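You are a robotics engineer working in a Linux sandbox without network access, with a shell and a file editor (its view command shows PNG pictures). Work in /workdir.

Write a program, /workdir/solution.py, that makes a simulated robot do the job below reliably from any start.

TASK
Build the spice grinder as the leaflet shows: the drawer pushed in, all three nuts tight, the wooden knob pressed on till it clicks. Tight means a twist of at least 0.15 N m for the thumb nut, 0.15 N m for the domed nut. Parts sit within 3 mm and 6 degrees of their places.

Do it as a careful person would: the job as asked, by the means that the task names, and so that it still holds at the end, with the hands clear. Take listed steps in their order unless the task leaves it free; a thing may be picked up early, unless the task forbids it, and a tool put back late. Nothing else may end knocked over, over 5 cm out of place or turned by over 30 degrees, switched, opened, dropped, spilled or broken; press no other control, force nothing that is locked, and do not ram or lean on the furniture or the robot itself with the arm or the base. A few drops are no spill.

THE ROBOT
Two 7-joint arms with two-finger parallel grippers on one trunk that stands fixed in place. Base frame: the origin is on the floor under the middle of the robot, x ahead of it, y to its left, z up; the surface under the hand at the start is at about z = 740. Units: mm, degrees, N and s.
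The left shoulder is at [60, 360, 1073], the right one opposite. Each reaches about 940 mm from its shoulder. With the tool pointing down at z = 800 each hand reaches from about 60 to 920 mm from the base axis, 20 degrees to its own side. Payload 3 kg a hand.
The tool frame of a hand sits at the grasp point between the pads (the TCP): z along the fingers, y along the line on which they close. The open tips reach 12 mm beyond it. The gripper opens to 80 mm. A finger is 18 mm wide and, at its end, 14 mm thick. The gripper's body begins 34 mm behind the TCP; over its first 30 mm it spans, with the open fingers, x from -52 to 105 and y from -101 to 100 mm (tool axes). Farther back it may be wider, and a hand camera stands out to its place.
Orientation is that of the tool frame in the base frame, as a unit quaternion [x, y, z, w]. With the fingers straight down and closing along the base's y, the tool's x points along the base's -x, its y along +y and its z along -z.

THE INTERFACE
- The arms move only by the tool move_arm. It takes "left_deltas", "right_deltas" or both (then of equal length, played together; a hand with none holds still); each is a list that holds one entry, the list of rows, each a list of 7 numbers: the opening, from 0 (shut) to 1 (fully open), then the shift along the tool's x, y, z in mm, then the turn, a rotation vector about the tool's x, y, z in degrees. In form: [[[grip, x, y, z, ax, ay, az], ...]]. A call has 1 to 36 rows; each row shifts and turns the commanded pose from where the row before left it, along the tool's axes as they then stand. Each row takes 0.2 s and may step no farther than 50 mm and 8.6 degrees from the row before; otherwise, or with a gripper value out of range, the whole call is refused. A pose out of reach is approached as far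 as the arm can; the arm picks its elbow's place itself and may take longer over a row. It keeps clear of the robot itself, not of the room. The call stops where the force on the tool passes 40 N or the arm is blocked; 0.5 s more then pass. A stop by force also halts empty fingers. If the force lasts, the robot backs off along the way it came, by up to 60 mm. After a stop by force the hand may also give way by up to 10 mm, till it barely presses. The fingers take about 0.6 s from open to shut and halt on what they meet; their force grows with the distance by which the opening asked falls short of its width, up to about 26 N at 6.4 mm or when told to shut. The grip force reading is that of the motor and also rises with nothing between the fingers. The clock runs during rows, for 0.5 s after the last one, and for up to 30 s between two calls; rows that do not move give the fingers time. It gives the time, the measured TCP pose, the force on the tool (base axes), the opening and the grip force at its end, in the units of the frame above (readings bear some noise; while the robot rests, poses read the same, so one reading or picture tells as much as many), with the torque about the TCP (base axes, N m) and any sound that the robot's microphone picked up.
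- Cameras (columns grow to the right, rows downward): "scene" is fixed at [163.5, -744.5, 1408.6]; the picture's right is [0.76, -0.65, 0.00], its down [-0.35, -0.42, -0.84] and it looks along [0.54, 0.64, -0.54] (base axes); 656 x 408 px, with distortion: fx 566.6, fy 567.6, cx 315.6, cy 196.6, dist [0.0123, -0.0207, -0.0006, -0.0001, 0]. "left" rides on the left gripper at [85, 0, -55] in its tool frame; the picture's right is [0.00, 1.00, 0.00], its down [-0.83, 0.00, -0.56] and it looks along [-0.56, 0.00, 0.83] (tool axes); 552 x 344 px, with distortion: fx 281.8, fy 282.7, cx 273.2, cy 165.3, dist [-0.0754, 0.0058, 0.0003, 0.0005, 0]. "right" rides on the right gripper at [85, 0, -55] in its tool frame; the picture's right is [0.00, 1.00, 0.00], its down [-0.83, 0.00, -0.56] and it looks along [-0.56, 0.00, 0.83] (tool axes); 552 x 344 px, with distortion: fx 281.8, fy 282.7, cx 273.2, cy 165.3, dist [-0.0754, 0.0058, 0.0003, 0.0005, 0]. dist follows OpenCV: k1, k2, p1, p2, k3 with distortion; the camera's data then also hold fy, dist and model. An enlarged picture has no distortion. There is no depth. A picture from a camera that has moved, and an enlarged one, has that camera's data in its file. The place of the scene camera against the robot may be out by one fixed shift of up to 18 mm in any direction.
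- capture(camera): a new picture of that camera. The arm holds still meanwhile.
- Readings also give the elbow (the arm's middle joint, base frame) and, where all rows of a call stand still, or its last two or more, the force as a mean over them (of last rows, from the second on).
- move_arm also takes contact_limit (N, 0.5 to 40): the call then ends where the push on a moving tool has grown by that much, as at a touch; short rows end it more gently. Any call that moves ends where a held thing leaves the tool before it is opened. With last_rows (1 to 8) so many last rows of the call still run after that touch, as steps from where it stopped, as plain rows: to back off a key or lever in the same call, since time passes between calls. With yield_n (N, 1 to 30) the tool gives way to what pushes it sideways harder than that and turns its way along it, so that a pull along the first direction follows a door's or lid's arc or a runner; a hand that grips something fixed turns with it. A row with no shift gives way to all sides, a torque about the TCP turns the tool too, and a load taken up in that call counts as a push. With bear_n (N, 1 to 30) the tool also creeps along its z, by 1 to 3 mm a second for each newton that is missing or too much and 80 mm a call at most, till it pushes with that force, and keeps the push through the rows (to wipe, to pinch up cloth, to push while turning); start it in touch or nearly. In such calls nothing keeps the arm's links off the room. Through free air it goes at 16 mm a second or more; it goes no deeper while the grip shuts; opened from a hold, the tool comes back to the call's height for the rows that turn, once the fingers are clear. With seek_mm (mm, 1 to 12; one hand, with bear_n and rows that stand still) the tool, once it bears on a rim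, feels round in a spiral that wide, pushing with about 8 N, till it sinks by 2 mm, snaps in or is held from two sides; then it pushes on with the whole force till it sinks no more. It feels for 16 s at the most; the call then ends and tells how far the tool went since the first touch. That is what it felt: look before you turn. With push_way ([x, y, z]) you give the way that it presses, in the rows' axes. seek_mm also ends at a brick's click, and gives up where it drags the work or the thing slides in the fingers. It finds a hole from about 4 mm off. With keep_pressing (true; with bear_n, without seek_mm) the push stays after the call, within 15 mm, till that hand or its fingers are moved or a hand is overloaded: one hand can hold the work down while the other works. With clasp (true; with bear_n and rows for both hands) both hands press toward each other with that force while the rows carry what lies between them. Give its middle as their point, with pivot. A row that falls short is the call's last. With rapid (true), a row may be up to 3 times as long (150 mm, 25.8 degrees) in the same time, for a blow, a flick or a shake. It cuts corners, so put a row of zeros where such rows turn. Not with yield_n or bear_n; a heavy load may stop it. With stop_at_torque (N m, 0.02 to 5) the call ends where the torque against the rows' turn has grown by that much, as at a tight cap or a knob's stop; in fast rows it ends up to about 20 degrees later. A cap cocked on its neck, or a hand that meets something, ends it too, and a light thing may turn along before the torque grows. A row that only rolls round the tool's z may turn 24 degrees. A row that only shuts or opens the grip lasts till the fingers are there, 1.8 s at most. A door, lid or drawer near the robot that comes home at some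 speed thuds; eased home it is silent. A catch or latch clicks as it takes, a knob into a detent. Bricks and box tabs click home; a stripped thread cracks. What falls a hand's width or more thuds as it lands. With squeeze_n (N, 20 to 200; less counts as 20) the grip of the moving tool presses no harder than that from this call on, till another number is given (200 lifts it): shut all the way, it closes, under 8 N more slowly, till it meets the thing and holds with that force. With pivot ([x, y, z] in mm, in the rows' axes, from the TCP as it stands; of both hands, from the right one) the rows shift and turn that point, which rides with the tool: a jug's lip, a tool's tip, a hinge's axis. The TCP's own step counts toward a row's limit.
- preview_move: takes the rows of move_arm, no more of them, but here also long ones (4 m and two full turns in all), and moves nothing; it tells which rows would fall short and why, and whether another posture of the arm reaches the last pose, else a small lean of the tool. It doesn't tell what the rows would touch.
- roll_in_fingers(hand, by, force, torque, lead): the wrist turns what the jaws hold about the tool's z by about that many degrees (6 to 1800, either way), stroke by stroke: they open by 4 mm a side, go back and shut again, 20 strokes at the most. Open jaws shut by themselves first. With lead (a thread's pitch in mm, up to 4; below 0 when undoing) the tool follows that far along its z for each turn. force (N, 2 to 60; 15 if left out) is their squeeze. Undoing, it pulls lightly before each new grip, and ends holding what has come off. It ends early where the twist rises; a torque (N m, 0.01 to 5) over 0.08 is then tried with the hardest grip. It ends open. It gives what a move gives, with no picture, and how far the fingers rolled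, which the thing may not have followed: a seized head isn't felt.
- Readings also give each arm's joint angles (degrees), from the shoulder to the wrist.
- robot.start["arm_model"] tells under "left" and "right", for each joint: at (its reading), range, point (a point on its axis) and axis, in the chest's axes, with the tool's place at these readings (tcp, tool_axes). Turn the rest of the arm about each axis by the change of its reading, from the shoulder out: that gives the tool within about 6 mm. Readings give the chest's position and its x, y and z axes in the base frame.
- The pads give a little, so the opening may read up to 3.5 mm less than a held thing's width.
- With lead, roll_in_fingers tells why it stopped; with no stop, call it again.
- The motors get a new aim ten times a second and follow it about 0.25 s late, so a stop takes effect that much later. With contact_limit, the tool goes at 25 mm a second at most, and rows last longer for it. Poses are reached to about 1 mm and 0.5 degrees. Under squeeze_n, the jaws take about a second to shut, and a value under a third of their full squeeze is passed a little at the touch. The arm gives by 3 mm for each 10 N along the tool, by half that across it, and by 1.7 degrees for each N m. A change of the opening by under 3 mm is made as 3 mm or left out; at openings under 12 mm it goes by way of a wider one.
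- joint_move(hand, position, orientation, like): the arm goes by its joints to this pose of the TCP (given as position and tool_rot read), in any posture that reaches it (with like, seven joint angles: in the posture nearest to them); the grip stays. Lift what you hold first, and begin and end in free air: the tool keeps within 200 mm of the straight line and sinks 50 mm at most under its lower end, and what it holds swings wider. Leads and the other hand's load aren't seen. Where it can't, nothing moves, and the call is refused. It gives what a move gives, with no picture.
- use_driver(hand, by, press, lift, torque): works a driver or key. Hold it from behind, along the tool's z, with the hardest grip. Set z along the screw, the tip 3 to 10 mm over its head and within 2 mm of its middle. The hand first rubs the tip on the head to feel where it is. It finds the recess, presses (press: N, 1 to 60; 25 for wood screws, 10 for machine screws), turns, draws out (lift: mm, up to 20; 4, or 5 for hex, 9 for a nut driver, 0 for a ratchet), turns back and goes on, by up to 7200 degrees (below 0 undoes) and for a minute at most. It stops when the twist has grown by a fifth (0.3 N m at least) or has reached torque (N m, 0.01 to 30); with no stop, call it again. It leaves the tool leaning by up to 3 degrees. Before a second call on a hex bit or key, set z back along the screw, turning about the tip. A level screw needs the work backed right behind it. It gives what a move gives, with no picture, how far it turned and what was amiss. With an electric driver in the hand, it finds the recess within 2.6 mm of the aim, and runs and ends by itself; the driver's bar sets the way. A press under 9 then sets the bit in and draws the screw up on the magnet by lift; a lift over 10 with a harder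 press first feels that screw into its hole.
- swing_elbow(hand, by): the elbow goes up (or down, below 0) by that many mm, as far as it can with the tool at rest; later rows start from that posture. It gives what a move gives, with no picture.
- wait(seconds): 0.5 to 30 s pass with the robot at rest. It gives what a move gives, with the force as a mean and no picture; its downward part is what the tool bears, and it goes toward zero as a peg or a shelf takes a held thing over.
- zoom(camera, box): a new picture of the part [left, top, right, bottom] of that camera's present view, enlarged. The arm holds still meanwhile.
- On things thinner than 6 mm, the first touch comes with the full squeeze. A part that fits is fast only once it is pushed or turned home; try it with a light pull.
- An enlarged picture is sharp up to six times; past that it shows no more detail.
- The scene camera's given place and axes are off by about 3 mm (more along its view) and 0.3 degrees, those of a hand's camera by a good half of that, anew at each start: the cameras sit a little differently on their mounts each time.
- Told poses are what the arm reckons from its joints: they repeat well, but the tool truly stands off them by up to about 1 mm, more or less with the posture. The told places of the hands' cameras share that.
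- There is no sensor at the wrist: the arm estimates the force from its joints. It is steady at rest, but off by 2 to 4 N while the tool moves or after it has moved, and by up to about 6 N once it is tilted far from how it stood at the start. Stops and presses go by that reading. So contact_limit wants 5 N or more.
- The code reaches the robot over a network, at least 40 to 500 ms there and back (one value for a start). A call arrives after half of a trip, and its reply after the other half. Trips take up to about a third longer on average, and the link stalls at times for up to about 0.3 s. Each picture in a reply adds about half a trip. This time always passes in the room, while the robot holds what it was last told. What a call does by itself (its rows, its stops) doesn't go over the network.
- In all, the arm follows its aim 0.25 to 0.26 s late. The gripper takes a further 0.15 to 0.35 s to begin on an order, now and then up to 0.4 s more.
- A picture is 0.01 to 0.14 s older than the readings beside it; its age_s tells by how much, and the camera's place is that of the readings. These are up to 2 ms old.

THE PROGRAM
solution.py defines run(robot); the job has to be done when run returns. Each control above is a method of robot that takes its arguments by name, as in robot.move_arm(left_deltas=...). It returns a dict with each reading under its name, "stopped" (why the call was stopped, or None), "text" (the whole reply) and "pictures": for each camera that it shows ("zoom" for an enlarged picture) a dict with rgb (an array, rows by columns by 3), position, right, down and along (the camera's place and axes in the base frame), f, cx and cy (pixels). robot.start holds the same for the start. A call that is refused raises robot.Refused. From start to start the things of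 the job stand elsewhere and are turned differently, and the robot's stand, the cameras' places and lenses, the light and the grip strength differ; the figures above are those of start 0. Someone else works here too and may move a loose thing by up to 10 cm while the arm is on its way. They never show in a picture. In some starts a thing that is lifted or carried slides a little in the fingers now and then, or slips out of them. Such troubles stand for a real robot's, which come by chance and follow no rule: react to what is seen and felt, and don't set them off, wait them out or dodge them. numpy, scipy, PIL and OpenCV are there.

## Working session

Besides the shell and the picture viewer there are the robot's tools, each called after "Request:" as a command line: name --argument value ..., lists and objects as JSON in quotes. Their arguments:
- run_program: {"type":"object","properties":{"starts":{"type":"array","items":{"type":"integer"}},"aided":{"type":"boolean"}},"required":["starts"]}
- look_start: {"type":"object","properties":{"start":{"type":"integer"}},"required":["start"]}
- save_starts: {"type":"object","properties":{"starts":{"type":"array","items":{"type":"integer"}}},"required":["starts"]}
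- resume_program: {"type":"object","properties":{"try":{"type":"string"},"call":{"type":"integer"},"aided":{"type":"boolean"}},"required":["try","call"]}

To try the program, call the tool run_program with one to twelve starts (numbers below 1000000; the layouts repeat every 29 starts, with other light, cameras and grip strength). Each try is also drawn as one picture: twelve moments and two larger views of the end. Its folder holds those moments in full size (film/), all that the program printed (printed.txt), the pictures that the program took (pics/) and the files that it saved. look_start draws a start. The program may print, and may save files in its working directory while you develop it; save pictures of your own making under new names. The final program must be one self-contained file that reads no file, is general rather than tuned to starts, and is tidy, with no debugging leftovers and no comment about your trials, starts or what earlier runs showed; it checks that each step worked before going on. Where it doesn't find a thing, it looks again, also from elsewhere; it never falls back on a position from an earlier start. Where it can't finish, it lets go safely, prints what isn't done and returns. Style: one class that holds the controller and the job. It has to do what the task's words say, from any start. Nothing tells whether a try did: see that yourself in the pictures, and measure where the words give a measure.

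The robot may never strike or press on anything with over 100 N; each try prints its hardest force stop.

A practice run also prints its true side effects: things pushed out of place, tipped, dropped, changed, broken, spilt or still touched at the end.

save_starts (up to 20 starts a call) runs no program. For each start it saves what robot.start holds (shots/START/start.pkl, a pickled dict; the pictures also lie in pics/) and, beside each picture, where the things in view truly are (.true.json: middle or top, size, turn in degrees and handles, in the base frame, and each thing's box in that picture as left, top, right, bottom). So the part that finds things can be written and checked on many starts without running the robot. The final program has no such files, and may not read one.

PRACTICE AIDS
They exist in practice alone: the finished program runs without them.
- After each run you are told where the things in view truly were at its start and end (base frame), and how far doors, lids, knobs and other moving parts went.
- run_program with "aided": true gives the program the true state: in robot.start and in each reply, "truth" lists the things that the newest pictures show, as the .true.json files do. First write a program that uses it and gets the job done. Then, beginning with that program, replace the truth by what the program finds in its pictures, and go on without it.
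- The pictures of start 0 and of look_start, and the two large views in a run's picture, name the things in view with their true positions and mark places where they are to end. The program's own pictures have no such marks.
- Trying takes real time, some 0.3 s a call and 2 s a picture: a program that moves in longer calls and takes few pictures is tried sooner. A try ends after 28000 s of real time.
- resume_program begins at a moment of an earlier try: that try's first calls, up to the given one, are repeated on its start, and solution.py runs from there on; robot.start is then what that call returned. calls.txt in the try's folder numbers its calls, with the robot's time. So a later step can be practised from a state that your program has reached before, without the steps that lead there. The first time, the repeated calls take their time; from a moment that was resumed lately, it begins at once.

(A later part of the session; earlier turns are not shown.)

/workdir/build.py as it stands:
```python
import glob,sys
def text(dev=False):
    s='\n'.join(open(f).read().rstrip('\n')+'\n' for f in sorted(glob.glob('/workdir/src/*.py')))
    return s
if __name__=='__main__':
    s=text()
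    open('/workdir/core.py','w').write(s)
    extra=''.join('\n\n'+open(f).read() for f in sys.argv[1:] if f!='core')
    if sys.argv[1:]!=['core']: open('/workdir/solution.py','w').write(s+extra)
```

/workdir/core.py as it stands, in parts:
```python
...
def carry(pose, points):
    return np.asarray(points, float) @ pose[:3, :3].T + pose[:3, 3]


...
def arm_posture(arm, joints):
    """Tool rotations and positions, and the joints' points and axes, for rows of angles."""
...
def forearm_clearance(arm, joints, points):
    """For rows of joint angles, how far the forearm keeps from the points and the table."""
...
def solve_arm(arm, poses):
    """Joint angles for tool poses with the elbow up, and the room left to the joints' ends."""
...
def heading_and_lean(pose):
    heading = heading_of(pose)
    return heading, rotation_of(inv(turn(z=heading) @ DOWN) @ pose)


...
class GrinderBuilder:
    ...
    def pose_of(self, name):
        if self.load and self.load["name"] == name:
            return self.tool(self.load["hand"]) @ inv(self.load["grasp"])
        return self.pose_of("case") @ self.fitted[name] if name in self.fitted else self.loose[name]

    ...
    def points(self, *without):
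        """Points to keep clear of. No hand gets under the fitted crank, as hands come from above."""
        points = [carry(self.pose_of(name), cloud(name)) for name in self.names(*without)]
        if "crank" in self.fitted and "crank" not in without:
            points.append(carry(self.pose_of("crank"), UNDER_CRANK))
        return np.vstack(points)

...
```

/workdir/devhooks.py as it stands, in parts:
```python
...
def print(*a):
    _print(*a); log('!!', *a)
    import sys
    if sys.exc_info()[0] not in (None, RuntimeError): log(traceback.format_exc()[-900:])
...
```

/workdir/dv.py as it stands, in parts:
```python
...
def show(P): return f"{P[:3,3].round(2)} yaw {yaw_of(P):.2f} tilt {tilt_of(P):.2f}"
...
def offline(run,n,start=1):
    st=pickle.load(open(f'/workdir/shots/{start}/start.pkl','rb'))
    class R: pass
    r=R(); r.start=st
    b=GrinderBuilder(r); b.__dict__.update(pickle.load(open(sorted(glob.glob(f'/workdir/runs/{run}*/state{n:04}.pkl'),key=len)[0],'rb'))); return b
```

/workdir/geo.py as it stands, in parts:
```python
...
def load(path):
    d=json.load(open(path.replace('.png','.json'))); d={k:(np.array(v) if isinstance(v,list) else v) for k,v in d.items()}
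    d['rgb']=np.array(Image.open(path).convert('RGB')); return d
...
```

```bash
cd /workdir && sed -n '401,$p' src/70_job*; cat devhooks.py; cat e1.py dry.py dv.py
```

```text
        view, close = self.check_case(hand, slewed), self.look_at(hand, name)
        if name == "crank":
            return self.find_crank([view, close])
        pose = self.measure(name, [close], (0.6, 0.6, 3, 1, 1, 2), 7)
        if pose is not None:
            self.fitted[name] = inv(self.loose["case"]) @ pose
        return pose is not None

    def seated(self, name, seat, tolerance=2.5):
        error = inv(seat) @ self.fitted[name]
        play = 2 * (name in GUIDES)
        return max(abs(error[2, 3]), norm(error[:2, 3]) - play, tilt_of(error) / 2) < tolerance

    def confirm(self, hand, name, seat):
        """See that a part sits as it should when just put on; if not, it no longer counts as fitted."""
        seat, tolerance = raised(seat, PROUD.get(name, 0)), 5.5 if name in PROUD else 2.5
        self.fitted[name] = seat
        seen = self.sighted(hand, name, slewed=True)
        if not (seen and self.seated(name, seat, 8 if name == "crank" else tolerance)):
            pose = self.loose["case"] @ self.fitted.pop(name)
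            self.loose.update({name: pose} if seen else {})
            raise RuntimeError(f"the {name} is not seated")
        if name not in ("bridge", "crank"):
            self.fitted[name] = seat

    def leave(self, name, seat):
        """Let go of the part in hand, and see that it stays in its seat."""
        hand = self.load["hand"]
        self.let_go()
        del self.loose[name]
        self.confirm(hand, name, seat)

    def search_seat(self, name):
        """Look whether a part that got away has dropped into its seat."""
        seat = self.fitted[name] = self.seats(name)[0]
        poses = [shift(z=SEATS[name][1] - seat[2, 3] + 30) @ turn(z=a) @ DOWN for a in range(0, 360, 30)]
        try:
            hand, _ = self.reach_for(name, poses, 80, back=40)
        finally:
            pose = self.fitted.pop(name)
        self.confirm(hand, name, seat @ turn(z=yaw_of(inv(seat) @ pose)))
        if name == "crank":
            self.loose[name] = self.loose["case"] @ self.fitted.pop(name)

    def fit_part(self, name):
        if name not in self.fitted:
            seat = self.take(name)
            self.lower(name, seat, PROUD.get(name, 0) + 3.5)
            self.leave(name, self.seats(name)[0] if name == "knob" else seat)

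    def fit_drawer(self):
        (hand, way, _), seat = self.make_ready("drawer"), SEATS["drawer"][0]
        self.make_way(hand, *HANDS)
        self.travel(hand, self.loose["case"] @ seat @ shift(0, 20, 150) @ way["grasp"])
        self.check_case(hand)
        self.pick("drawer", hand, way)
        self.travel(hand, self.loose["case"] @ seat @ shift(0, -122, 10) @ self.load["grasp"], floor=0)
        for side, rise in itertools.product((1, -1), (1.2, 2.4, 0.2)):
            self.check_hold()
            goal = self.loose["case"] @ raised(seat, rise)
            self.insert_drawer(goal, side)
            if (inv(goal) @ self.pose_of("drawer"))[1, 3] > -47:
                self.let_go()
                self.fitted["drawer"] = inv(self.loose["case"]) @ self.loose.pop("drawer")
                return
            self.move(hand, goal @ shift(y=-114) @ self.load["grasp"], step=5)
        raise RuntimeError("the drawer does not go in")

    def insert_drawer(self, goal, side):
        """Put one back corner into the opening, lean it on the wall, and swing the other one in."""
        hand, grasp, corner = self.load["hand"], self.load["grasp"], shift(41.5 * side, 62)
        stops = [goal @ shift(x * side, y, z) @ corner @ turn(z=yaw * side) @ inv(corner) @ grasp
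                 for x, y, z, yaw in DRAWER_ENTRY]
        self.settle(hand, stops[0])
        path = [pose for a, b in zip(stops, stops[1:]) for pose in between(a, b, 2)]
        if self.follow(hand, path, contact_limit=12):
            self.move(hand, goal @ shift(y=-39) @ grasp, step=4, contact_limit=12, yield_n=3)

    def reach_for(self, name, poses, opening, hands=HANDS, twist=0, back=45):
        """Bring the handiest hand before one of some poses given in a fitted part's frame."""
        frame, points, options = levelled(self.pose_of(name)), self.points(name), []
        for hand in hands:
            costs = self.strain(hand, [frame @ pose for pose in poses], opening, points, twist)
            way = norm(self.tool(hand)[:3, 3] - frame[:3, 3]) / 100
            options.append((costs.min() + way, hand, np.argmin(costs)))
        cost, hand, best = min(options)
        if cost == np.inf:
            raise RuntimeError(f"the {name} is out of reach")
        self.make_way(hand, *hands)
        self.opening[hand] = 80.0 if opening == 0 else opening
        self.approach = hand, frame @ poses[best]
        self.travel(hand, frame @ poses[best] @ shift(z=-back), floor=0)
        self.sighted(hand, name)
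        pose = levelled(self.pose_of(name)) @ poses[best]
        if norm((pose - frame @ poses[best])[:3, 3]) > 20:
            raise RuntimeError(f"the {name} is not where it was")
        self.opening[hand] = opening
        return hand, pose

    def close_in(self, hand, pose):
        """Go the last stretch to a pose along the tool, feeling for anything in the way."""
        self.settle(hand, pose @ shift(z=-38))
        if not self.move(hand, pose, step=5, contact_limit=10):
            self.withdraw(hand, 45)
            raise RuntimeError(f"the {hand} hand met something")
        self.settle(hand, pose)

    def push_drawer(self):
        seat, touch = SEATS["drawer"][0], shift(0, -72, 30) @ turn(z=90) @ DOWN
        hand, before = self.reach_for("drawer", [shift(y=-18) @ touch], 0, back=140)
        home = self.loose["case"] @ seat @ touch
        self.move(hand, raised(before, 38))
        self.close_in(hand, before)
        self.move(hand, home @ shift(x=-6), step=3, contact_limit=8)
        self.fitted["drawer"] = seat @ shift(y=min(0, -(inv(home) @ self.tool(hand))[0, 3]))
        self.move(hand, self.tool(hand) @ shift(x=12), step=6)
        self.opening[hand] = 80.0
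        self.travel(hand, home @ shift(-40, 0, -140), floor=0)
        if not (self.sighted(hand, "drawer") and self.seated("drawer", seat)):
            raise RuntimeError("the drawer is not home")

    def touch(self, name, point):
        """Set shut fingers on a point of a fitted part; returns the hand."""
        poses = [shift(*point) @ turn(z=a) @ DOWN @ shift(z=-15) for a in range(0, 360, 15)]
        hand, over = self.reach_for(name, poses, 0)
        self.stay(hand)
        self.move(hand, over @ shift(z=-3), step=10)
        self.settle(hand, over)
        self.move(hand, over @ shift(z=15), step=2, contact_limit=6)
        return hand

    def stand_off(self, hand, name):
        """Lift shut fingers off a part; tells whether it is seen then."""
        self.withdraw(hand, 50)
        self.set_opening(hand, 80)
        return self.sighted(hand, name)

    def press_bridge(self):
        """The bridge may wedge on its posts: bear on its ends in turn, the higher one first."""
        seat, bridge = SEATS["bridge"][0], self.fitted["bridge"]
        for side in np.array([1, -1] * 3) * (1 if bridge[2, 0] > 0 else -1):
            if carry(self.fitted["bridge"], [(-60, 0, 0), (60, 0, 0)])[:, 2].max() < seat[2, 3] + 2:
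                break
            hand = self.touch("bridge", (38 * side, 0, 8))
            self.bear_down(hand, [self.tool(hand)] * 6, 12)
            self.stand_off(hand, "bridge")
        if abs(self.fitted["bridge"][2, 3] - seat[2, 3]) > 2.5:
            raise RuntimeError("the bridge does not come down")
        self.fitted["bridge"] = seat

    def reach_round(self, name, hands=HANDS, twist=0):
        """Put an open hand round a round part that is on the grinder; returns the hand."""
        height, width, _ = ROUND_HOLDS[name]
        poses = [shift(z=height + 2) @ turn(z=a) @ DOWN for a in range(0, 360, 15)]
        hand, grasp = self.reach_for(name, poses, width + 12, hands, twist)
        self.close_in(hand, grasp)
        return hand

    def unwind(self, hand, room):
        """Roll the tool until the arm's last joint has some room to both of its ends."""
        low, high = self.arms[hand]["range"][6]
        for _ in range(3):
            wrist = self.reading[hand + "_joint angles"][6]
            angle = np.clip(wrist, low + room, high - room) - wrist
            if abs(angle) > 10:
                self.move(hand, self.tool(hand) @ turn(z=angle * wrist_sense(self.arms[hand])))

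    def roll(self, hand, degrees):
        """Spin a nut down lightly, until the twist rises or it has gone so far."""
        reply = dict(stopped=None)
        while degrees > 60 and not reply["stopped"]:
            reply = self.call("roll_in_fingers", hand=hand, by=min(degrees, 1800), force=15,
                              torque=0.2, lead=1.0)
            degrees -= max(reply["fingers rolled"], 300)
        self.opening[hand] = self.gap(hand)
        self.unwind(hand, 85)

    def wring(self, hand):
        """Turn a nut with the hardest grip. It is tight once its corners push the jaws apart."""
        middle, opening = self.tool(hand), self.opening[hand]
        for _ in range(4):
            self.move(hand, middle @ turn(z=-45))
            self.set_opening(hand, 0)
            gaps = []
            for _ in range(10):
                self.move(hand, self.tool(hand) @ turn(z=9))
                gaps.append(self.gap(hand))
                if gaps[-1] < opening / 2:
                    raise RuntimeError("the nut has rolled out of the fingers")
            self.set_opening(hand, opening)
            tight = np.max(gaps - np.minimum.accumulate(gaps)) > 0.55
            if tight:
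                break
        self.move(hand, middle)
        return tight

    def tighten(self, name, hands=HANDS, turns=None):
        """Turn a nut tight, or just run it down by some turns."""
        hand, tight = self.reach_round(name, hands, twist=50), False
        for _ in range(1 if turns else 4):
            self.roll(hand, 360 * (turns or 9))
            tight = not turns and self.wring(hand)
            if tight:
                break
        self.withdraw(hand, 45)
        self.fitted[name] = shift(z=SEATS[name][0][2, 3] - self.fitted[name][2, 3]) @ self.fitted[name]
        seen = self.sighted(hand, name, slewed=True)
        if not turns and not (tight and seen and self.seated(name, SEATS[name][0])):
            raise RuntimeError(f"the {name} is not tight")

    def crank_seats(self):
        """Seats in which one hand can hold the crank still while the other turns its nut."""
        case, points, options = self.loose["case"], self.points("crank"), []
        nut = [case @ shift(z=180) @ turn(z=a) @ DOWN for a in range(0, 360, 60)]
        for holder, turner, side in (("left", "right", 1), ("right", "left", -1)):
            yaws = np.arange(100, 171, 10)
            seats = [SEATS["crank"][0] @ turn(z=side * yaw - yaw_of(case)) for yaw in yaws]
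            costs = self.strain(holder, [case @ seat @ CRANK_FORK for seat in seats], 30, points)
            costs += self.strain(turner, nut, 36, points).min() + np.abs(yaws - 130) / 10
            options += [(cost, seat) for cost, seat in zip(costs, seats) if cost < np.inf]
        return [seat for _, seat in sorted(options, key=lambda option: option[0])[:4]]

    def fit_crank(self):
        """Put the crank on the shaft, and twist it until it sinks over the square."""
        seat = self.take("crank")
        hand = self.load["hand"]
        goal = self.lower("crank", seat, 11.5)
        for angles in (range(0, 50, 2), range(48, -50, -2), range(-48, 1, 2)):
            start = self.tool(hand) @ turn(z=-angles[0])
            self.bear_down(hand, [start @ turn(z=angle) for angle in angles], 5)
        if self.pose_of("crank")[2, 3] > goal[2, 3] + 3.5:
            raise RuntimeError("the crank does not sink over the square")
        self.leave("crank", seat)

    def tighten_domed_nut(self):
        """One hand keeps the crank from turning while the other turns the nut."""
        holder = HANDS[int(self.pose_of("crank")[1, 0] < 0)]
        turner, = set(HANDS) - {holder}
        self.stand_by(*HANDS)
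        fork = shift(z=SEATS["crank"][0][2, 3] - self.fitted["crank"][2, 3]) @ CRANK_FORK
        self.close_in(*self.reach_for("crank", [fork], 40, [holder]))
        self.set_opening(holder, 20)
        self.tighten("domed nut", [turner])
        self.fitted["crank"] = SEATS["crank"][0] @ turn(z=yaw_of(self.fitted["crank"]))
        self.stand_by(turner)
        self.set_opening(holder, 40)
        self.withdraw(holder, 60)
        self.stand_by(holder)

    def swing_crank(self, tolerance):
        """By its nut, turn the shaft until the crank points as the leaflet shows.

        The jaws line the nut up with its flats, so later grips keep to those of the first.
        """
        for _ in range(7):
            poses = [shift(z=26) @ turn(z=self.flats + a) @ DOWN for a in range(0, 360, 30)]
            twist = min(70, abs(yaw_of(self.fitted["crank"])))
            hand, grasp = self.reach_for("crank", poses, 37, twist=twist)
            angle = np.clip(-yaw_of(self.fitted["crank"]), -70, 70)
            if abs(angle) < tolerance:
                return
            self.close_in(hand, grasp)
            self.set_opening(hand, 0)
            self.move(hand, self.tool(hand) @ turn(z=-angle))
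            self.set_opening(hand, 37)
            self.withdraw(hand, 45)
            self.fitted["crank"] = turn(z=angle) @ self.fitted["crank"]
            if not self.sighted(hand, "crank"):
                raise RuntimeError("the crank is not seen")
            self.flats = heading_of(inv(self.pose_of("crank")) @ self.tool(hand))
        if abs(yaw_of(self.fitted["crank"])) > tolerance + 1:
            raise RuntimeError("the crank does not point the right way")

    def right_shaft(self):
        """Pressing the knob tips the shaft. Nudge it over by its nut, and ease it back upright."""
        poses = [shift(z=26) @ turn(z=a) @ DOWN for a in (90, 270)]
        hand, around = self.reach_for("crank", poses, 37)
        self.close_in(hand, around)
        self.move(hand, shift(*-15 * self.loose["case"][:2, 0]) @ around, step=2, contact_limit=6)
        self.move(hand, around, step=1)
        self.withdraw(hand, 45)
        if not self.sighted(hand, "crank"):
            raise RuntimeError("the crank is not seen")

    def fit_knob(self):
        """Set the knob on its pin, and bear on it with shut fingers until it clicks."""
        self.clicked &= "knob" in self.fitted
        self.fit_part("knob")
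        hand = self.touch("knob", (0, 0, 37))
        for force in (14, 22, 30):
            if not self.clicked:
                self.bear_down(hand, [self.tool(hand)] * 8, force)
        if not self.clicked:
            self.move(hand, self.tool(hand) @ shift(z=18), step=0.6)
        self.stand_off(hand, "crank")
        seen = self.sighted(hand, "knob")
        if not (seen or self.clicked):
< truncated lines 298-357 >
...        costs = self.strain(hand, [raised(place, 4) @ grasp for place, _ in places],
                                self.gap(hand) + 9, self.points(name)) + [cost for _, cost in places]
            self.put_down(places[np.argmin(costs)][0])

    def recover(self):
        self.free_hands()
        self.survey()
        if self.wanted in self.loose and self.wanted in TILTS and self.loose[self.wanted][2, 3] < TABLE_Z + 60:
            self.review(self.wanted)

    def attempt(self, label, step):
        for tries in range(8):
            try:
                if tries:
                    self.recover()
                step()
                return True
            except Exception as trouble:
                print(f"{label}: {trouble}")
                self.mishaps += [self.approach] if self.approach else []
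                self.approach = None
        return False

    def build(self):
        steps = self.steps()
        while steps and self.attempt(*steps[0]):
            del steps[0]
        for finish in (self.free_hands, *(functools.partial(self.stand_by, hand) for hand in HANDS)):
                finish()
        print("Not done: " + ", ".join(label for label, _ in steps) if steps else "The grinder is built.")


def run(robot):
    GrinderBuilder(robot).build()
import pickle, time, os, traceback, glob
np.set_printoptions(precision=2, suppress=True, linewidth=200)
LOG = open('log.txt', 'w', buffering=1)
VIEWS = []
def log(*a): LOG.write(" ".join(map(str, a)) + "\n")
_print = print
def print(*a):
    _print(*a); log('!!', *a)
    import sys
    if sys.exc_info()[0] not in (None, RuntimeError): log(traceback.format_exc()[-900:])
def show(P): return 'None' if P is None else f"{P[:3,3].round(2)} y{yaw_of(P):.2f} t{tilt_of(P):.2f}"
_fit = fit_pose; LAST = {}
def fit_pose(*a, **k):
    P, q = _fit(*a, **k); (q > LAST.get('q', -1)) and LAST.update(q=q, P=P); return P, q
_share = colour_share
def colour_share(*a):
    c = _share(*a); LAST['c'] = c; return c
TRUE = {'spice grinder case':'case','grinder drawer':'drawer','grinding ring':'ring','cone shaft':'shaft','copper hopper':'hopper','iron bridge':'bridge','white bushing':'bushing','notched collar':'collar','red crank':'crank','domed nut':'domed nut','wooden knob':'knob','thumb nut':'thumb nut'}
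class Dev(GrinderBuilder):
    n = 0; truth = {}; nv = 0; t0 = time.time()
    def call(self, control, **kw):
        r = super().call(control, **kw); self.n += 1
        seen = {}
        if self.trace is not None:
            h = 'left' if 'left_deltas' in kw else 'right'; self.trace.append(f"{r[h+'_finger_gap']}/{r[h+'_wrist_torque'][2]}")
        for t in r.get('truth') or []: seen.setdefault(TRUE.get(t['name']), []).append(t)
        self.truth.update(seen)
        extra = ' | '.join(l[:200] for l in r['text'].split('\n') if not l.startswith(('left_','right_','chest','clock','left joints','right joints','stops so','stopped')))
        if control not in ('capture', 'zoom'):
            hs = [kw['hand']] if 'hand' in kw else [h for h in HANDS if h + '_deltas' in kw]; h = (hs + ["left"])[0]
            opts = {k: v for k, v in kw.items() if not k.endswith('deltas') and k not in ('hand', 'push_way')}
            if r['stopped'] or extra or opts or VERBOSE:
                log(f"   #{self.n} {r['clock']:.0f}s {h[0]} {opts} p{r[h+'_position']} F{r[h+'_wrist_force']} gap {r[h+'_finger_gap']} {(r['stopped'] or '')[:90]} {extra}")
        return r
    def look(self, hand, around=None):
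        v = super().look(hand, around); self.nv += 1; v['n'] = self.n
        pickle.dump(dict({k: x for k, x in v.items() if k != 'rgb'}, png=cv2.imencode('.png', v['rgb'][..., ::-1])[1], poses={n: self.pose_of(n) for n in self.names()}, truth=dict(self.truth), load=self.load, fitted=dict(self.fitted)), open(f'v{self.n:04}.pkl', 'wb'))
        return v
    def measure(self, name, views, *a, **k):
        LAST.clear(); P0 = self.pose_of(name); P = super().measure(name, views, *a, **k)
        if views:
            Q = LAST['P']; T = self.truth.get('thumb nut' if 'thumb' in name else name); s = ''
            if T:
                size = max(x['high'][2] for x in SOLIDS[name][:2] if x['frame'][2,2] > .9) if name not in ('case', 'crank') else 147 if name == 'case' else 25
                c = carry(Q, (44 * (name == 'crank'), 0, size / 2)); t = min(T, key=lambda t: norm(c - t['centre']))
                s = f"true-err {c - t['centre']} yaw {t['yaw']} tilt {t['tilt']}"
            d = inv(views[0]['tool'])[:3, :3]
            log(f"  see #{views[-1]['n']} {name}: {'OK' if P is not None else 'FAIL'} q{LAST['q']:.2f} c{LAST['c']:.2f} {show(Q)} moved(tool) {d @ (Q - P0)[:3, 3]} {d @ rotation_of(Q @ inv(P0))} {s}")
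        return P
    def settle(self, hand, pose):
        n = self.n; super().settle(hand, pose); e = inv(pose) @ self.tool(hand)
        if self.n - n > 4 or VERBOSE: log(f"  settle {self.n - n} calls err {e[:3,3]} {rotation_of(e)}")
    def pick(self, name, hand, way):
        P = self.loose[name] @ way['taken']; h, lean = heading_and_lean(P)
        log(f" pick {name} {hand} at {P[:3,3].round(0)} heading {h:.0f} lean {lean.round(0)}"); super().pick(name, hand, way); log(f"  gap {self.gap(hand)}")
    def put_down(self, goal): log(f" put down {show(goal)}"); super().put_down(goal)
    def slide_case(self, goal): log(f" slide {show(goal)}"); super().slide_case(goal)
    def survey(self):
        v = super().survey(); log(' survey', {n[:6]: (*P[:2, 3].round().tolist(), round(yaw_of(P))) for n, P in self.loose.items()}); return v
    def sighted(self, hand, name, **k):
        ok = super().sighted(hand, name, **k); log(f"  sighted {name} {ok} {show(self.fitted[name])}"); return ok
    def wring(self, hand):
        self.trace = []; ok = super().wring(hand); log('  wring', ok, *self.trace); self.trace = None; return ok
    trace = None
    def recover(self):
        self.mark('RECOVER'); super().recover(); self.mark('RECOVERED')
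    def attempt(self, label, step):
        self.mark(label); return super().attempt(label, step)
    STATE = ('opening', 'camera_fix', 'table_colour', 'loose', 'fitted', 'load', 'arms', 'n', 'lens', 'reading', 'clicked', 'flats', 'mishaps', 'wanted')
    def mark(self, label):
        log(f"== {label} (call {self.n}, {self.reading['clock']:.0f} s, real {time.time() - self.t0:.0f})")
        pickle.dump({k: getattr(self, k, None) for k in self.STATE} | dict(reading={k: v for k, v in self.reading.items() if k not in ('pictures', 'truth')}), open(f'state{self.n:04}.pkl', 'wb'))
    def devrun(self, first=None, last=None, retry=True):
        go = first is None
        for label, step in self.steps():
            go = go or label == first
            if go:
                try:
                    if retry:
                        if not self.attempt(label, step): return self.audit()
                    else: self.mark(label); step()
                except Exception: log(traceback.format_exc()[-900:]); print('FAILED', label); return
                if label == last: break
        if last is None: self.clear_hands(); self.stand_by(*HANDS)
        self.mark('end'); self.audit()
    def audit(self):
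        T = self.call('capture', camera='scene').get('truth') or []
        C = [t for t in T if t['name'] == 'spice grinder case']
        if not C: return
        case = on_table(*C[0]['centre'][:2], C[0]['yaw']); out = []
        for t in T:
            n = TRUE.get(t['name'])
            if n and n != 'case':
                c = carry(inv(case), t['centre']); k = n if n != 'thumb nut' else 'first thumb nut' if c[0] > 0 else 'second thumb nut'
                e = c - carry(SEATS[k][0], (44 * (n == 'crank'), 0, t['size'][2] / 2))
                out.append(f"{n[:5]} {e.round(1).tolist()} t{t['tilt']}" + (f" y{wrap(t['yaw'] - C[0]['yaw']):.0f}" if n in ('crank', 'drawer') else ''))
        log('AUDIT', '; '.join(out))
VERBOSE = False
def resumed(robot, tr, n):
    b = Dev(robot); b.__dict__.update(pickle.load(open(f'/workdir/runs/{tr}/state{n:04}.pkl', 'rb')), reading=dict(b.reading)); return b
def run(robot):
    Dev(robot).devrun()
def run(robot):
    b=resumed(robot,'050_start60',589); b.devrun('right shaft')
# dry run of the planning on true layouts, with a perfect kinematic robot
from dv import *
import traceback
class R:
    class Refused(Exception): pass
class Dry(GrinderBuilder):
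    def __init__(s,start,T):
        r=R(); r.start=pickle.load(open(f'/workdir/shots/{start%20}/start.pkl','rb')); super().__init__(r); s.T=T; s.notes=[]; s.want=None; s.calls=0
        s.reading['text']='click'
    clicked=property(lambda s:True,lambda s,v:None)
    def call(s,control,**kw):
        s.calls+=1
        if control=='move_arm':
            for h in HANDS:
                if h+'_deltas' in kw:
                    P=s.tool(h)
                    assert 1<=len(kw[h+'_deltas'][0])<=36
                    for g,*d in kw[h+'_deltas'][0]:
                        assert norm(d[:3])<=50 and (norm(d[3:])<=8.6 or norm(d[3:5])<1e-6 and abs(d[5])<24) and 0<=g<=1,(g,d)
                        P=P@shift(*d[:3])@turn(*d[3:])
                    s.reading[h+'_position']=P[:3,3]; s.reading[h+'_tool_rot']=Rotation.from_matrix(P[:3,:3]).as_quat()
                    s.reading[h+'_finger_gap']=g*80 or (s.want if s.want and h==s.hand else 15)
            return dict(stopped=None,text='click')
        return {'stopped':None if kw['by']==1800 and 0 else 'twist','fingers rolled':10,'text':''}
    def look(s,*a): return None
    def measure(s,name,*a,**k):
        if name in s.fitted and name=="bridge": return s.loose["case"]@SEATS[name][0]
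        if name in s.fitted and name=='drawer' and s.fitted[name][1,3]>-35: return s.loose['case']@SEATS[name][0]
        return s.pose_of(name)
    def check_neighbours(s,*a): pass
    def find_crank(s,*a):
        if 'knob' in s.fitted: s.fitted['knob']=s.seats('knob')[0]
        return True
    def inspect(s,*a): return True
    def contorted(s,*a): return False
    def unwind(s,*a): pass
    def survey(s): s.loose.update({n:P for n,P in s.T.items()})
    def pick(s,name,hand,way):
        s.want,s.hand=way['width'],hand; h,lean=heading_and_lean(s.loose[name]@way['taken'])
        s.notes.append(f"{name.replace('thumb ','')}:{hand[0]}"+(f"{lean[:2].round().astype(int).tolist()}" if norm(lean)>2 and name!='hopper' else '')); super().pick(name,hand,way)
    def put_down(s,goal): s.notes[-1]+=f">{goal[:2,3].round().astype(int).tolist()}"+(f"@{yaw_of(goal):.0f}" if not is_round(s.load['name']) else f"t{tilt_of(goal):.0f}"*bool(is_tipped(goal))); super().put_down(goal)
    def slide_case(s,goal): s.notes[-1]+=f">{goal[:2,3].round().astype(int).tolist()}@{yaw_of(goal):.0f}"; super().slide_case(goal)
    def wring(s,*a): return True
    def tighten_domed_nut(s): s.want=None; super().tighten_domed_nut()
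def dry(st,T):
    b=Dry(st,T); t=time.time(); res='OK'
    for label,step in b.steps():
        try: step()
        except RuntimeError as e: res=f'FAIL {label}: {e}'; break
    print(st,res,f'{time.time()-t:.0f}s',b.calls,' '.join(n for n in b.notes if '>' in n or VERB),flush=True); return b
VERB=False
if __name__=='__main__':
    for st in map(int,sys.argv[1:]): dry(st,truth(st))
import json,glob,os,sys,time,pickle
sys.path.insert(0,'/workdir')
import build
_t=build.text()
if open('/workdir/core.py').read()!=_t: open('/workdir/core.py','w').write(_t)
from core import *
from PIL import Image
np.set_printoptions(precision=2,suppress=True,linewidth=160)
def loadview(path,gap=80):
    d=json.load(open(path[:-4]+'.json'))
    cam=np.eye(4); M=np.array([d['right'],d['down'],d['along']]).T; u,_,vt=np.linalg.svd(M); cam[:3,:3]=u@vt; cam[:3,3]=d['position']
    v=dict(rgb=np.array(Image.open(path).convert('RGB')),camera=cam,fx=d['f'],fy=d.get('fy',d['f']),cx=d['cx'],cy=d['cy'],dist=d.get('dist',[0]*5),path=path)
    v['tool']=cam@inv(MOUNT); v['hands']=placed(finger_solids(gap),v['tool'])
    return v
MOUNT=np.eye(4); MOUNT[:3,:3]=np.array([[0,1,0],[-0.827,0,-0.5623],[-0.5623,0,0.827]]).T; MOUNT[:3,3]=85,0,-55
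NAMES={'spice grinder case':'case','grinder drawer':'drawer','grinding ring':'ring','cone shaft':'shaft','copper hopper':'hopper','iron bridge':'bridge','white bushing':'bushing','notched collar':'collar','red crank':'crank','domed nut':'domed nut','wooden knob':'knob','grinder parts rest':'rest','leaflet':'leaflet'}
def truepose(t):
    tl=t['tilt']; c=t['centre']
    if t['name']=='red crank' and tl: R=turn(z=t['yaw'])@turn(y=tl)
    elif t['name']=='wooden knob' and tl>45: R=turn(z=t['yaw']-180)@turn(y=tl)
    else: R=turn(z=t['yaw'])
    P=shift(*c)@R@shift(z=-t['size'][2]/2)
    if tl==0 and t['foot_top_z'][0] in (740,750): P[2,3]=t['foot_top_z'][0]
    return P@shift(-44) if t['name']=='red crank' else P
def truth(start):
    f=glob.glob(f'/workdir/runs/01[23]_start{start}/truth.json')[0]; T=json.load(open(f)); out={}
    for n,l in T.items():
        if n=='thumb nut':
            for k,t in zip(('first','second'),l): out[k+' thumb nut']=truepose(t)
        else: out[NAMES[n]]=truepose(l[0])
    return out
def survey(start):
    d=glob.glob(f'/workdir/runs/01[23]_start{start}')[0]
    return [loadview(f) for f in sorted(glob.glob(d+'/pics/*.png')) if '/000_' not in f]
def draw(view,solids,others=(),scale=2,img=None,col=(255,0,255)):
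    if img is None: img=cv2.resize(view['rgb'],None,fx=scale,fy=scale,interpolation=cv2.INTER_CUBIC)
    p,t,w=visible_edges(solids,view,list(others))
    for (u,v),k in zip(project(view,p)[0],w):
        cv2.circle(img,(int(round(((u+.5)*scale-.5)*4)),int(round(((v+.5)*scale-.5)*4))),4,col if k==1 else (0,255,255),-1,shift=2)
    return img
def sheet(imgs,out='/workdir/m1.png',cols=3):
    h=max(i.shape[0] for i in imgs); w=max(i.shape[1] for i in imgs); rows=(len(imgs)+cols-1)//cols
    M=np.zeros((h*rows,w*cols,3),np.uint8)
    for k,i in enumerate(imgs): M[k//cols*h:k//cols*h+i.shape[0],k%cols*w:k%cols*w+i.shape[1]]=i
    Image.fromarray(M).save(out)
def centred(name,pose,place):
    points=carry(pose,cloud(name))[:,:2]
    return shift(*place[:2]-(points.min(axis=0)+points.max(axis=0))/2)@pose
def show(P): return f"{P[:3,3].round(2)} yaw {yaw_of(P):.2f} tilt {tilt_of(P):.2f}"
def calibrated(start):
    V=survey(start)
    for h in (0,1):
        P,q=fit_pose(OPEN_PADS,np.eye(4),[dict(v,camera=MOUNT,hands=[]) for v in V[h::2]],[],(3,3,3,.01,.01,.01),9)
        for v in V[h::2]: v['camera']=v['tool']@inv(P)@MOUNT; v['hand']=HANDS[h]
    return V
def ready(start):
    V=calibrated(start)
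    for h in (0,1):
        t=table_colour(V[h::2])
        for v in V[h::2]: v['table']=t
    return V
def offline(run,n,start=1):
    st=pickle.load(open(f'/workdir/shots/{start}/start.pkl','rb'))
    class R: pass
    r=R(); r.start=st
    b=GrinderBuilder(r); b.__dict__.update(pickle.load(open(sorted(glob.glob(f'/workdir/runs/{run}*/state{n:04}.pkl'),key=len)[0],'rb'))); return b
```

```bash
cd /workdir && sed -n '/def fit_knob/,/def recover/p' src/70_job*; cat sm.sh lg.sh ed.py; sh lg.sh 060_start69 "knob" 230 | head -60
```

```text
    def fit_knob(self):
        """Set the knob on its pin, and bear on it with shut fingers until it clicks."""
        self.clicked &= "knob" in self.fitted
        self.fit_part("knob")
        hand = self.touch("knob", (0, 0, 37))
        for force in (14, 22, 30):
            if not self.clicked:
                self.bear_down(hand, [self.tool(hand)] * 8, force)
        if not self.clicked:
            self.move(hand, self.tool(hand) @ shift(z=18), step=0.6)
        self.stand_off(hand, "crank")
        seen = self.sighted(hand, "knob")
        if not (seen or self.clicked):
            del self.fitted["knob"]
        if not (seen and self.clicked and self.seated("knob", self.seats("knob")[0], 4)):
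            raise RuntimeError("the knob has not clicked on")

    def steps(self):
        step = functools.partial
        first, second = "first thumb nut", "second thumb nut"
        return [
            ("find", self.survey),
            ("case", self.station_case),
            ("drawer", self.fit_drawer),
            ("push", self.push_drawer),
            *[(name, step(self.fit_part, name)) for name in ("ring", "shaft", "hopper", "bridge")],
            ("seat bridge", self.press_bridge),
            (first, step(self.fit_part, first)),
            ("run down", step(self.tighten, first, turns=5.4)),
            (second, step(self.fit_part, second)),
            ("tighten second", step(self.tighten, second)),
            ("tighten first", step(self.tighten, first)),
            *[(name, step(self.fit_part, name)) for name in ("bushing", "collar")],
            ("crank", self.fit_crank),
            ("domed nut", step(self.fit_part, "domed nut")),
            ("tighten domed", self.tighten_domed_nut),
            ("swing", step(self.swing_crank, 5)),
            ("knob", self.fit_knob),
            ("right shaft", self.right_shaft),
            ("swing back", step(self.swing_crank, 1)),
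        ]

    def clear_hands(self):
        """After trouble: draw both hands back, with what they hold unless that is caught fast."""
        for hand in sorted(HANDS, key=lambda h: -self.tool(h)[2, 3]):
            if self.carried(hand) and self.load["stops"] > 1:
                name = self.load["name"]
                self.let_go()
                del self.loose[name]
            if self.carried(hand):
                self.move(hand, raised(self.tool(hand), 10), step=5)
                continue
            if self.tool(hand)[2, 3] < HIGH - 20:
                self.set_opening(hand, min(80, max(self.gap(hand), self.opening[hand]) + 9))
                self.withdraw(hand, 45)
            self.unwind(hand, 25)
            self.opening[hand] = 80.0
            try:
                self.stand_by(hand)
            except RuntimeError:
                self.escape(hand)

    def free_hands(self):
        """Draw the hands back, and put down what is still in one of them."""
        self.clear_hands()
        if self.load:
            hand, name, grasp = (self.load[key] for key in ("hand", "name", "grasp"))
            places = self.places_aside(name, self.loose["case"])
            if is_round(name) and is_tipped(self.pose_of(name)):
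                places += self.places_to_lie(name, self.loose["case"], TILTS[name])
            if not places:
                raise RuntimeError(f"there is no room for the {name}")
            costs = self.strain(hand, [raised(place, 4) @ grasp for place, _ in places],
                                self.gap(hand) + 9, self.points(name)) + [cost for _, cost in places]
            self.put_down(places[np.argmin(costs)][0])

    def recover(self):
for d in runs/$1*; do echo -n "$d: "; grep "^==\|^!!" $d/log.txt | grep -v RECOVER | sed 's/== //; s/ (call /@/; s/, [0-9]* s, real [0-9]*)//' | cut -c1-120 | tr '\n' ';'; grep "^==" $d/log.txt | tail -1; done
# usage: lg.sh run 'from label'
sed -n "/== $2/,\$p" runs/$1*/log.txt | grep -v "see #[0-9]* case: OK" | sed 's/moved(tool)/mv/; s/true-err/err/; s/stopped in row/stop row/; s/the force on the tool changed by as much as was asked.*/contact/; s/  */ /g' | cut -c1-${3:-170}
class F:
    def __init__(s,name): import glob; s.p=glob.glob(f'/workdir/src/{name}*')[0] if name[0].isdigit() else name; s.s=open(s.p).read()
    def rep(s,a,b):
        assert s.s.count(a)>=1,('missing',a); s.s=s.s.replace(a,b); s.save(); return s
    def cut(s,a,b,new):
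        i=s.s.index(a); j=s.s.index(b,i+1) if b else len(s.s); s.s=s.s[:i]+new+s.s[j:]; s.save(); return s
    def save(s): open(s.p,'w').write(s.s)
== knob (call 547, 1272 s, real 1270)
 pick knob right at [ 408. -183. 759.] heading -116 lean [ -0. -20. 0.]
 see #553 knob: OK q0.76 c0.76 [ 397.92 -207.51 750.89] y64.36 t79.96 mv [ 0.49 1.43 -0.19] [0.01 0.08 0.02] err [0.8 0.92 0.12] yaw -116.0 tilt 80
 #557 1294s r {'contact_limit': 10} p[410.1, -182.5, 759.5] F[-0.1, 0.3, 0.0] gap 46.5 
 gap 28.7
 put down [ 440.05 -180. 740. ] y180.00 t0.00
 #561 1307s r {} p[442.7, -179.7, 786.2] F[0.8, -1.2, -2.4] gap 28.7 the right forearm leant on something, up to 15 N
 see #562 knob: OK q0.83 c0.77 [ 439.58 -179.66 757.48] y179.84 t0.60 mv [-0.44 0.01 -0.29] [0.01 0.34 0.02] err [-0.22 0.34 -0.02] yaw -3.0 tilt 0
 #563 1308s r {} p[443.3, -180.1, 780.6] F[0.3, -1.2, -2.6] gap 28.7 the right forearm leant on something, up to 7 N
 #564 1309s r {'contact_limit': 6} p[445.7, -181.0, 770.6] F[0.1, -1.1, -0.7] gap 28.7 the right forearm leant on something, up to 28 N
 #565 1310s r {} p[442.5, -180.2, 767.2] F[0.4, -1.3, -2.6] gap 37.8 the right forearm leant on something, up to 28 N
 pick knob right at [ 443. -181. 769.] heading -0 lean [-0. -0. 0.]
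 #568 1322s r {'position': [450.0, -520.0, 1160.0], 'orientation': [0.0, 1.0, 0.0, 6.123233995736766e-17], 'like': [-24.543948224378582, -24.93699973666321, 1.8638551061598263, 131.04402403722875, 0.8176540446747892, 73.8795240493
 see #572 knob: OK q0.66 c0.79 [ 440.7 -180.08 740.32] y179.56 t0.08 mv [ 2.35 0.59 -0.31] [-0.08 0.01 -0. ] err [0.71 0.89 0.82] yaw -2.0 tilt 0
 #574 1330s r {'contact_limit': 10} p[440.9, -179.8, 769.3] F[0.5, -1.0, 2.0] gap 45.8 
 gap 28.7
 see #580 knob: OK q0.74 c0.71 [580.27 -22.03 921.37] y-179.43 t0.47 mv [ 0.02 0.21 -0.07] [-0.34 0.13 0. ] err [0.32 0.82 0.87] yaw -1.0 tilt 0
 see #581 crank: OK q0.43 c0.59 [639.35 44. 890.27] y-85.11 t0.12 mv [ 2.96 0.17 -0.81] [ -0.33 -0.44 -49.11] err [-14.93 0.16 0.77] yaw -72.0 tilt 1
 see #582 crank: OK q0.44 c0.54 [639.06 43.9 890.52] y-84.71 t0.15 mv [ 0.29 -0.1 -0.25] [ 0.07 -0.01 -0.4 ] err [-14.92 0.1 1.07] yaw -72.0 tilt 1
 #586 1344s r {'contact_limit': 6} p[646.7, -44.7, 925.4] F[0.3, -0.1, 0.6] gap 28.7 
 see #590 knob: FAIL q0.03 c0.00 [647.85 -44.49 908.01] y-84.96 t0.22 mv [-0.3 -0.09 -6.66] [-0.05 0.08 -0. ] err [-26.11 22.46 167.51] yaw 90.0 tilt 135
 sighted knob False [ 60.98 62.66 161.59] y48.16 t0.00
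!! knob: the knob is not seated
== RECOVER (call 590, 1347 s, real 1314)
 see #607 knob: OK q0.60 c0.76 [666.03 -55.31 773.44] y-50.07 t135.75 mv [-0.28 0.16 -0.41] [ 0.4 -0.43 0.9 ] err [0.2 1.7 1.19] yaw 90.0 tilt 135
 see #604 crank: OK q0.63 c0.76 [643.75 42.19 891.41] y-71.96 t2.42 mv [-4.21 -1.32 -2.41] [ 2.27 0.3 -13.37] err [-0.51 -0.12 0.04] yaw -72.0 tilt 1
 survey {'leafle': (1011.0, -262.0, -84), 'case': (643.0, 42.0, -133), 'rest': (818.0, -194.0, 93), 'knob': (666.0, -55.0, -49)}
 see #611 knob: OK q0.65 c0.75 [667. -55.71 773.07] y-50.34 t135.36 mv [-0.55 0.71 -0.2 ] [ 0.04 -0.44 0.44] err [1.2 1.21 0.9 ] yaw 90.0 tilt 135
== RECOVERED (call 613, 1397 s, real 1352)
!! knob: the knob is out of reach
== RECOVER (call 613, 1397 s, real 1354)
 see #627 crank: OK q0.61 c0.79 [643.78 42.12 891.21] y-72.35 t0.76 mv [-0.29 -0.14 0.1 ] [ 1.35 -0.37 1.05] err [-0.84 0.04 1.13] yaw -72.0 tilt 1
 survey {'leafle': (1011.0, -262.0, -84), 'case': (643.0, 42.0, -133), 'rest': (818.0, -194.0, 94), 'knob': (665.0, -56.0, -49)}
 see #630 knob: OK q0.65 c0.77 [666.86 -55.09 772.86] y-50.79 t135.34 mv [-0.26 0.61 -0.01] [-0.03 -0.4 0.15] err [1.12 1.86 0.7 ] yaw 90.0 tilt 135
== RECOVERED (call 632, 1436 s, real 1378)
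!! knob: the knob is out of reach
== RECOVER (call 632, 1436 s, real 1379)
 #634 1451s r {'position': [450.0, -520.0, 1160.0], 'orientation': [0.0, 1.0, 0.0, 6.123233995736766e-17], 'like': [-24.543948224378582, -24.93699973666321, 1.8638551061598263, 131.04402403722875, 0.8176540446747892, 73.8795240493
 see #647 crank: OK q0.59 c0.76 [643.76 41.97 891.55] y-71.91 t2.73 mv [ 0.34 -0.48 0.35] [-0.19 0.3 -0.11] err [-0.4 -0.38 -0.06] yaw -72.0 tilt 1
 survey {'leafle': (1008.0, -259.0, -83), 'case': (643.0, 42.0, -133), 'rest': (818.0, -193.0, 94), 'knob': (665.0, -56.0, -49)}
 see #650 knob: OK q0.66 c0.76 [666.64 -55.35 773.09] y-50.75 t135.51 mv [ 0.21 0.47 -0.18] [ 0.13 -0.45 0.77] err [0.81 1.58 0.9 ] yaw 90.0 tilt 135
== RECOVERED (call 652, 1480 s, real 1405)
!! knob: the knob is out of reach
== RECOVER (call 652, 1480 s, real 1406)
 see #666 crank: OK q0.58 c0.78 [643.5 42.37 891.13] y-72.27 t0.87 mv [-0.41 0.06 0.3 ] [ 1.51 -0.67 0.99] err [-1.07 0.28 0.96] yaw -72.0 tilt 1
 survey {'leafle': (1008.0, -259.0, -83), 'case': (643.0, 43.0, -133), 'rest': (817.0, -193.0, 94), 'knob': (665.0, -56.0, -49)}
 see #669 knob: OK q0.64 c0.76 [665.96 -55.38 772.61] y-50.43 t134.65 mv [0.17 0.17 0.21] [-0.14 -0.99 0.11] err [0.36 1.48 0.61] yaw 90.0 tilt 135
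== RECOVERED (call 671, 1518 s, real 1430)
!! knob: the knob is out of reach
== RECOVER (call 671, 1518 s, real 1432)
 #673 1530s r {'position': [450.0, -520.0, 1160.0], 'orientation': [0.0, 1.0, 0.0, 6.123233995736766e-17], 'like': [-24.543948224378582, -24.93699973666321, 1.8638551061598263, 131.04402403722875, 0.8176540446747892, 73.8795240493
 see #686 crank: OK q0.61 c0.76 [643.52 42.33 891.94] y-71.89 t2.85 mv [ 0.31 0.61 -0.18] [-0.4 0.3 -0.28] err [-0.64 -0.03 0.23] yaw -72.0 tilt 1
 survey {'leafle': (1009.0, -260.0, -83), 'case': (643.0, 42.0, -133), 'rest': (818.0, -193.0, 94), 'knob': (664.0, -56.0, -48)}
 see #689 knob: OK q0.64 c0.76 [667.31 -55.38 773.22] y-50.40 t135.30 mv [-1.34 0.98 -0.41] [-0.1 -0.32 -0.18] err [1.54 1.54 1.07] yaw 90.0 tilt 135
== RECOVERED (call 691, 1558 s, real 1455)
!! knob: the knob is out of reach
== RECOVER (call 691, 1558 s, real 1456)
 see #705 crank: OK q0.61 c0.77 [643.29 42.36 892.15] y-71.93 t2.81 mv [-0.24 -0.22 -0.26] [ 0.02 -0. -0.05] err [-0.91 -0.01 0.48] yaw -72.0 tilt 1
 survey {'leafle': (1009.0, -257.0, -82), 'case': (642.0, 43.0, -133), 'rest': (818.0, -194.0, 94), 'knob': (665.0, -56.0, -49)}
 see #708 knob: OK q0.61 c0.76 [666.8 -55.12 773.18] y-50.53 t135.44 mv [-0.1 0.5 -0.26] [-0.1 -0.49 -0.08] err [1.04 1.86 1. ] yaw 90.0 tilt 135
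```

```bash
cd /workdir && ls runs/060_start69 | head -30; sed -n '555,570p' runs/060_start69/calls.txt | cut -c1-260; ls runs/060_start69/film; grep -l "leant" runs/*/log.txt
```

```text
calls.txt
film
film.png
log.txt
pics
printed.txt
solution.py
state0000.pkl
state0013.pkl
state0041.pkl
state0066.pkl
state0077.pkl
state0083.pkl
state0104.pkl
state0123.pkl
state0134.pkl
state0162.pkl
state0191.pkl
state0212.pkl
state0257.pkl
state0283.pkl
state0294.pkl
state0320.pkl
state0345.pkl
state0385.pkl
state0408.pkl
state0429.pkl
state0453.pkl
state0478.pkl
state0514.pkl
555 1291.2 s move_arm
556 1292.0 s move_arm
557 1294.1 s move_arm
558 1295.3 s move_arm
559 1296.7 s move_arm
560 1304.7 s move_arm
561 1306.8 s move_arm
562 1306.9 s zoom
563 1307.8 s move_arm
564 1309.3 s move_arm
565 1310.5 s move_arm
566 1311.9 s move_arm
567 1316.7 s move_arm
568 1321.8 s joint_move
569 1325.6 s move_arm
570 1325.7 s capture
00_0s.png
01_67s.png
02_103s.png
03_146s.png
04_222s.png
05_304s.png
06_420s.png
07_751s.png
08_1093s.png
09_1287s.png
10_1511s.png
11_1645s.png
runs/030_start13/log.txt
runs/030_start19/log.txt
runs/046_start40/log.txt
runs/060_start69/log.txt
```

```bash
cd /workdir && grep -h "leant" runs/030_start13/log.txt runs/030_start19/log.txt runs/046_start40/log.txt | cut -c1-200; cat > t1.py <<'E'
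from dv import *
b=offline('060_start69',547,11)
v=pickle.load(open('runs/060_start69/v0562.pkl','rb'))
print(v.keys()); tool=v['tool']; print(show(tool), heading_and_lean(tool))
arm=b.arms['right']
j,room=solve_arm(arm,[tool]); print(j,room)
_,_,pl,ax=arm_posture(arm,j); print(pl[:,0]); 
print('clear',forearm_clearance(arm,j,b.points('knob')))
print('crank pin',carry(b.pose_of('crank'),(89,0,24)))
print(b.reading['right_joint angles'],b.reading['right_elbow'])
E
python t1.py; grep -n "#568" runs/060_start69/log.txt | cut -c1-600
```

```text
   #72 154s r {'contact_limit': 10} p[874.6, -95.2, 774.9] F[-0.7, 0.5, 0.7] gap 68.2 stopped in row 8 (right hand): the arm was blocked (forearm on something outside); the com the right forearm leant
   #73 156s r {} p[845.8, -95.2, 808.8] F[-0.4, 0.0, 0.0] gap 68.2  the right forearm leant on something, up to 4 N
   #96 203s r {'contact_limit': 10} p[877.8, -97.5, 775.7] F[-0.4, 0.8, 0.2] gap 68.2 stopped in row 8 (right hand): the arm was blocked (forearm on something outside); the com the right forearm leant
   #97 205s r {} p[848.4, -97.6, 808.7] F[-0.7, 0.2, -0.5] gap 68.2  the right forearm leant on something, up to 7 N
   #120 249s r {'contact_limit': 10} p[874.6, -95.7, 776.1] F[-1.0, -0.3, -0.2] gap 68.2 stopped in row 8 (right hand): the arm was blocked (forearm on something outside); the com the right forearm le
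   #140 286s r {} p[858.4, -88.1, 815.7] F[-0.2, 0.4, 0.4] gap 68.2  the right forearm leant on something, up to 30 N
   #142 288s r {} p[860.9, -87.0, 817.7] F[0.0, 1.1, -0.7] gap 68.2 stopped in row 1 (right hand): the arm was blocked (forearm on something outside); the com the right forearm leant on something, up 
   #143 289s r {} p[864.7, -88.2, 817.1] F[0.0, 1.3, -2.3] gap 68.2 stopped in row 1 (right hand): the arm was blocked (forearm on something outside); the com the right forearm leant on something, up 
   #144 291s r {} p[865.9, -87.2, 818.3] F[-1.4, 0.4, -0.1] gap 68.2 stopped in row 1 (right hand): the arm was blocked (forearm on something outside); the com the right forearm leant on something, up
   #145 293s r {} p[864.5, -92.5, 828.7] F[-0.2, 1.0, -0.8] gap 68.2 stopped in row 1 (right hand): the arm was blocked (forearm on something outside); the com the right forearm leant on something, up
   #146 295s r {'contact_limit': 10} p[875.2, -92.9, 817.3] F[-0.6, -0.4, -1.5] gap 68.2 stopped in row 7 (right hand): the arm was blocked (forearm on something outside); the com the right forearm le
   #147 296s r {} p[851.2, -87.5, 854.9] F[0.3, 0.1, 0.1] gap 68.2  the right forearm leant on something, up to 11 N | hardest press of base, trunk or arm so far: 45 N
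   #170 337s r {'contact_limit': 10} p[870.4, -92.6, 778.5] F[-0.5, 0.3, -0.6] gap 68.2 stopped in row 8 (right hand): the arm was blocked; the commanded pose is now the measured the right forearm lea
   #72 136s r {'contact_limit': 10} p[874.5, -66.5, 777.6] F[-1.4, 1.5, 2.4] gap 68.9 stopped in row 7 (right hand): the arm was blocked (forearm on something outside); the com the right forearm leant
   #97 177s r {'contact_limit': 10} p[872.2, -65.8, 777.8] F[0.0, 1.9, 3.9] gap 68.9 stopped in row 7 (right hand): the arm was blocked; the commanded pose is now the measured the right forearm leant 
   #98 178s r {} p[844.6, -74.2, 812.5] F[-0.6, 2.0, 3.2] gap 68.9  the right forearm leant on something, up to 5 N
   #120 216s r {'contact_limit': 10} p[875.5, -65.4, 776.6] F[-1.4, 1.8, 4.0] gap 68.9 stopped in row 8 (right hand): the arm was blocked; the commanded pose is now the measured the right forearm lean
   #121 218s r {} p[847.3, -72.9, 810.8] F[-1.4, 2.4, 2.7] gap 68.9  the right forearm leant on something, up to 4 N
   #144 257s r {'contact_limit': 10} p[873.2, -65.6, 776.4] F[-0.7, 2.2, 3.4] gap 68.9 stopped in row 7 (right hand): the arm was blocked; the commanded pose is now the measured the right forearm lean
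   #168 297s r {'contact_limit': 10} p[879.0, -65.1, 774.4] F[-0.9, 2.5, 4.8] gap 68.9 stopped in row 8 (right hand): the arm was blocked; the commanded pose is now the measured the right forearm lean
   #528 1325s r {} p[443.8, -179.6, 786.8] F[-2.0, 4.6, 3.7] gap 28.5  the right forearm leant on something, up to 6 N
dict_keys(['told', 'camera', 'tool', 'hand', 'fx', 'fy', 'cx', 'cy', 'dist', 'table', 'hands', 'n', 'png', 'poses', 'truth', 'load', 'fitted'])
[ 442.7 -179.7  786.2] yaw -0.23 tilt 119.74 (np.float64(-0.13247573176393587), array([-0.05, 60.26, -0.  ]))
[[ 13.07  42.76   4.88 106.16  12.87  89.65  11.35]] [56.24]
[[  60.04 -359.88 1073.  ]
 [  60.04 -359.88 1073.  ]
 [ 269.07 -311.27 1304.98]
 [ 326.22 -290.77 1249.15]
 [ 579.49 -197.51  963.79]
 [ 579.49 -197.51  963.79]
 [ 529.48 -179.97  835.85]]
clear [150.64]
crank pin [580.1  -21.24 914.1 ]
[-15.4, -24.8, -5.7, 130.4, -2.9, 74.2, -20.0] [2.0, -351.9, 1394.1]
276:   #568 1322s r {'position': [450.0, -520.0, 1160.0], 'orientation': [0.0, 1.0, 0.0, 6.123233995736766e-17], 'like': [-24.543948224378582, -24.93699973666321, 1.8638551061598263, 131.04402403722875, 0.8176540446747892, 73.87952404937506, -23.05368682458277]} p[450.1, -519.9, 1160.1] F[-0.2, -0.8, 0.6] gap 37.8  
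```

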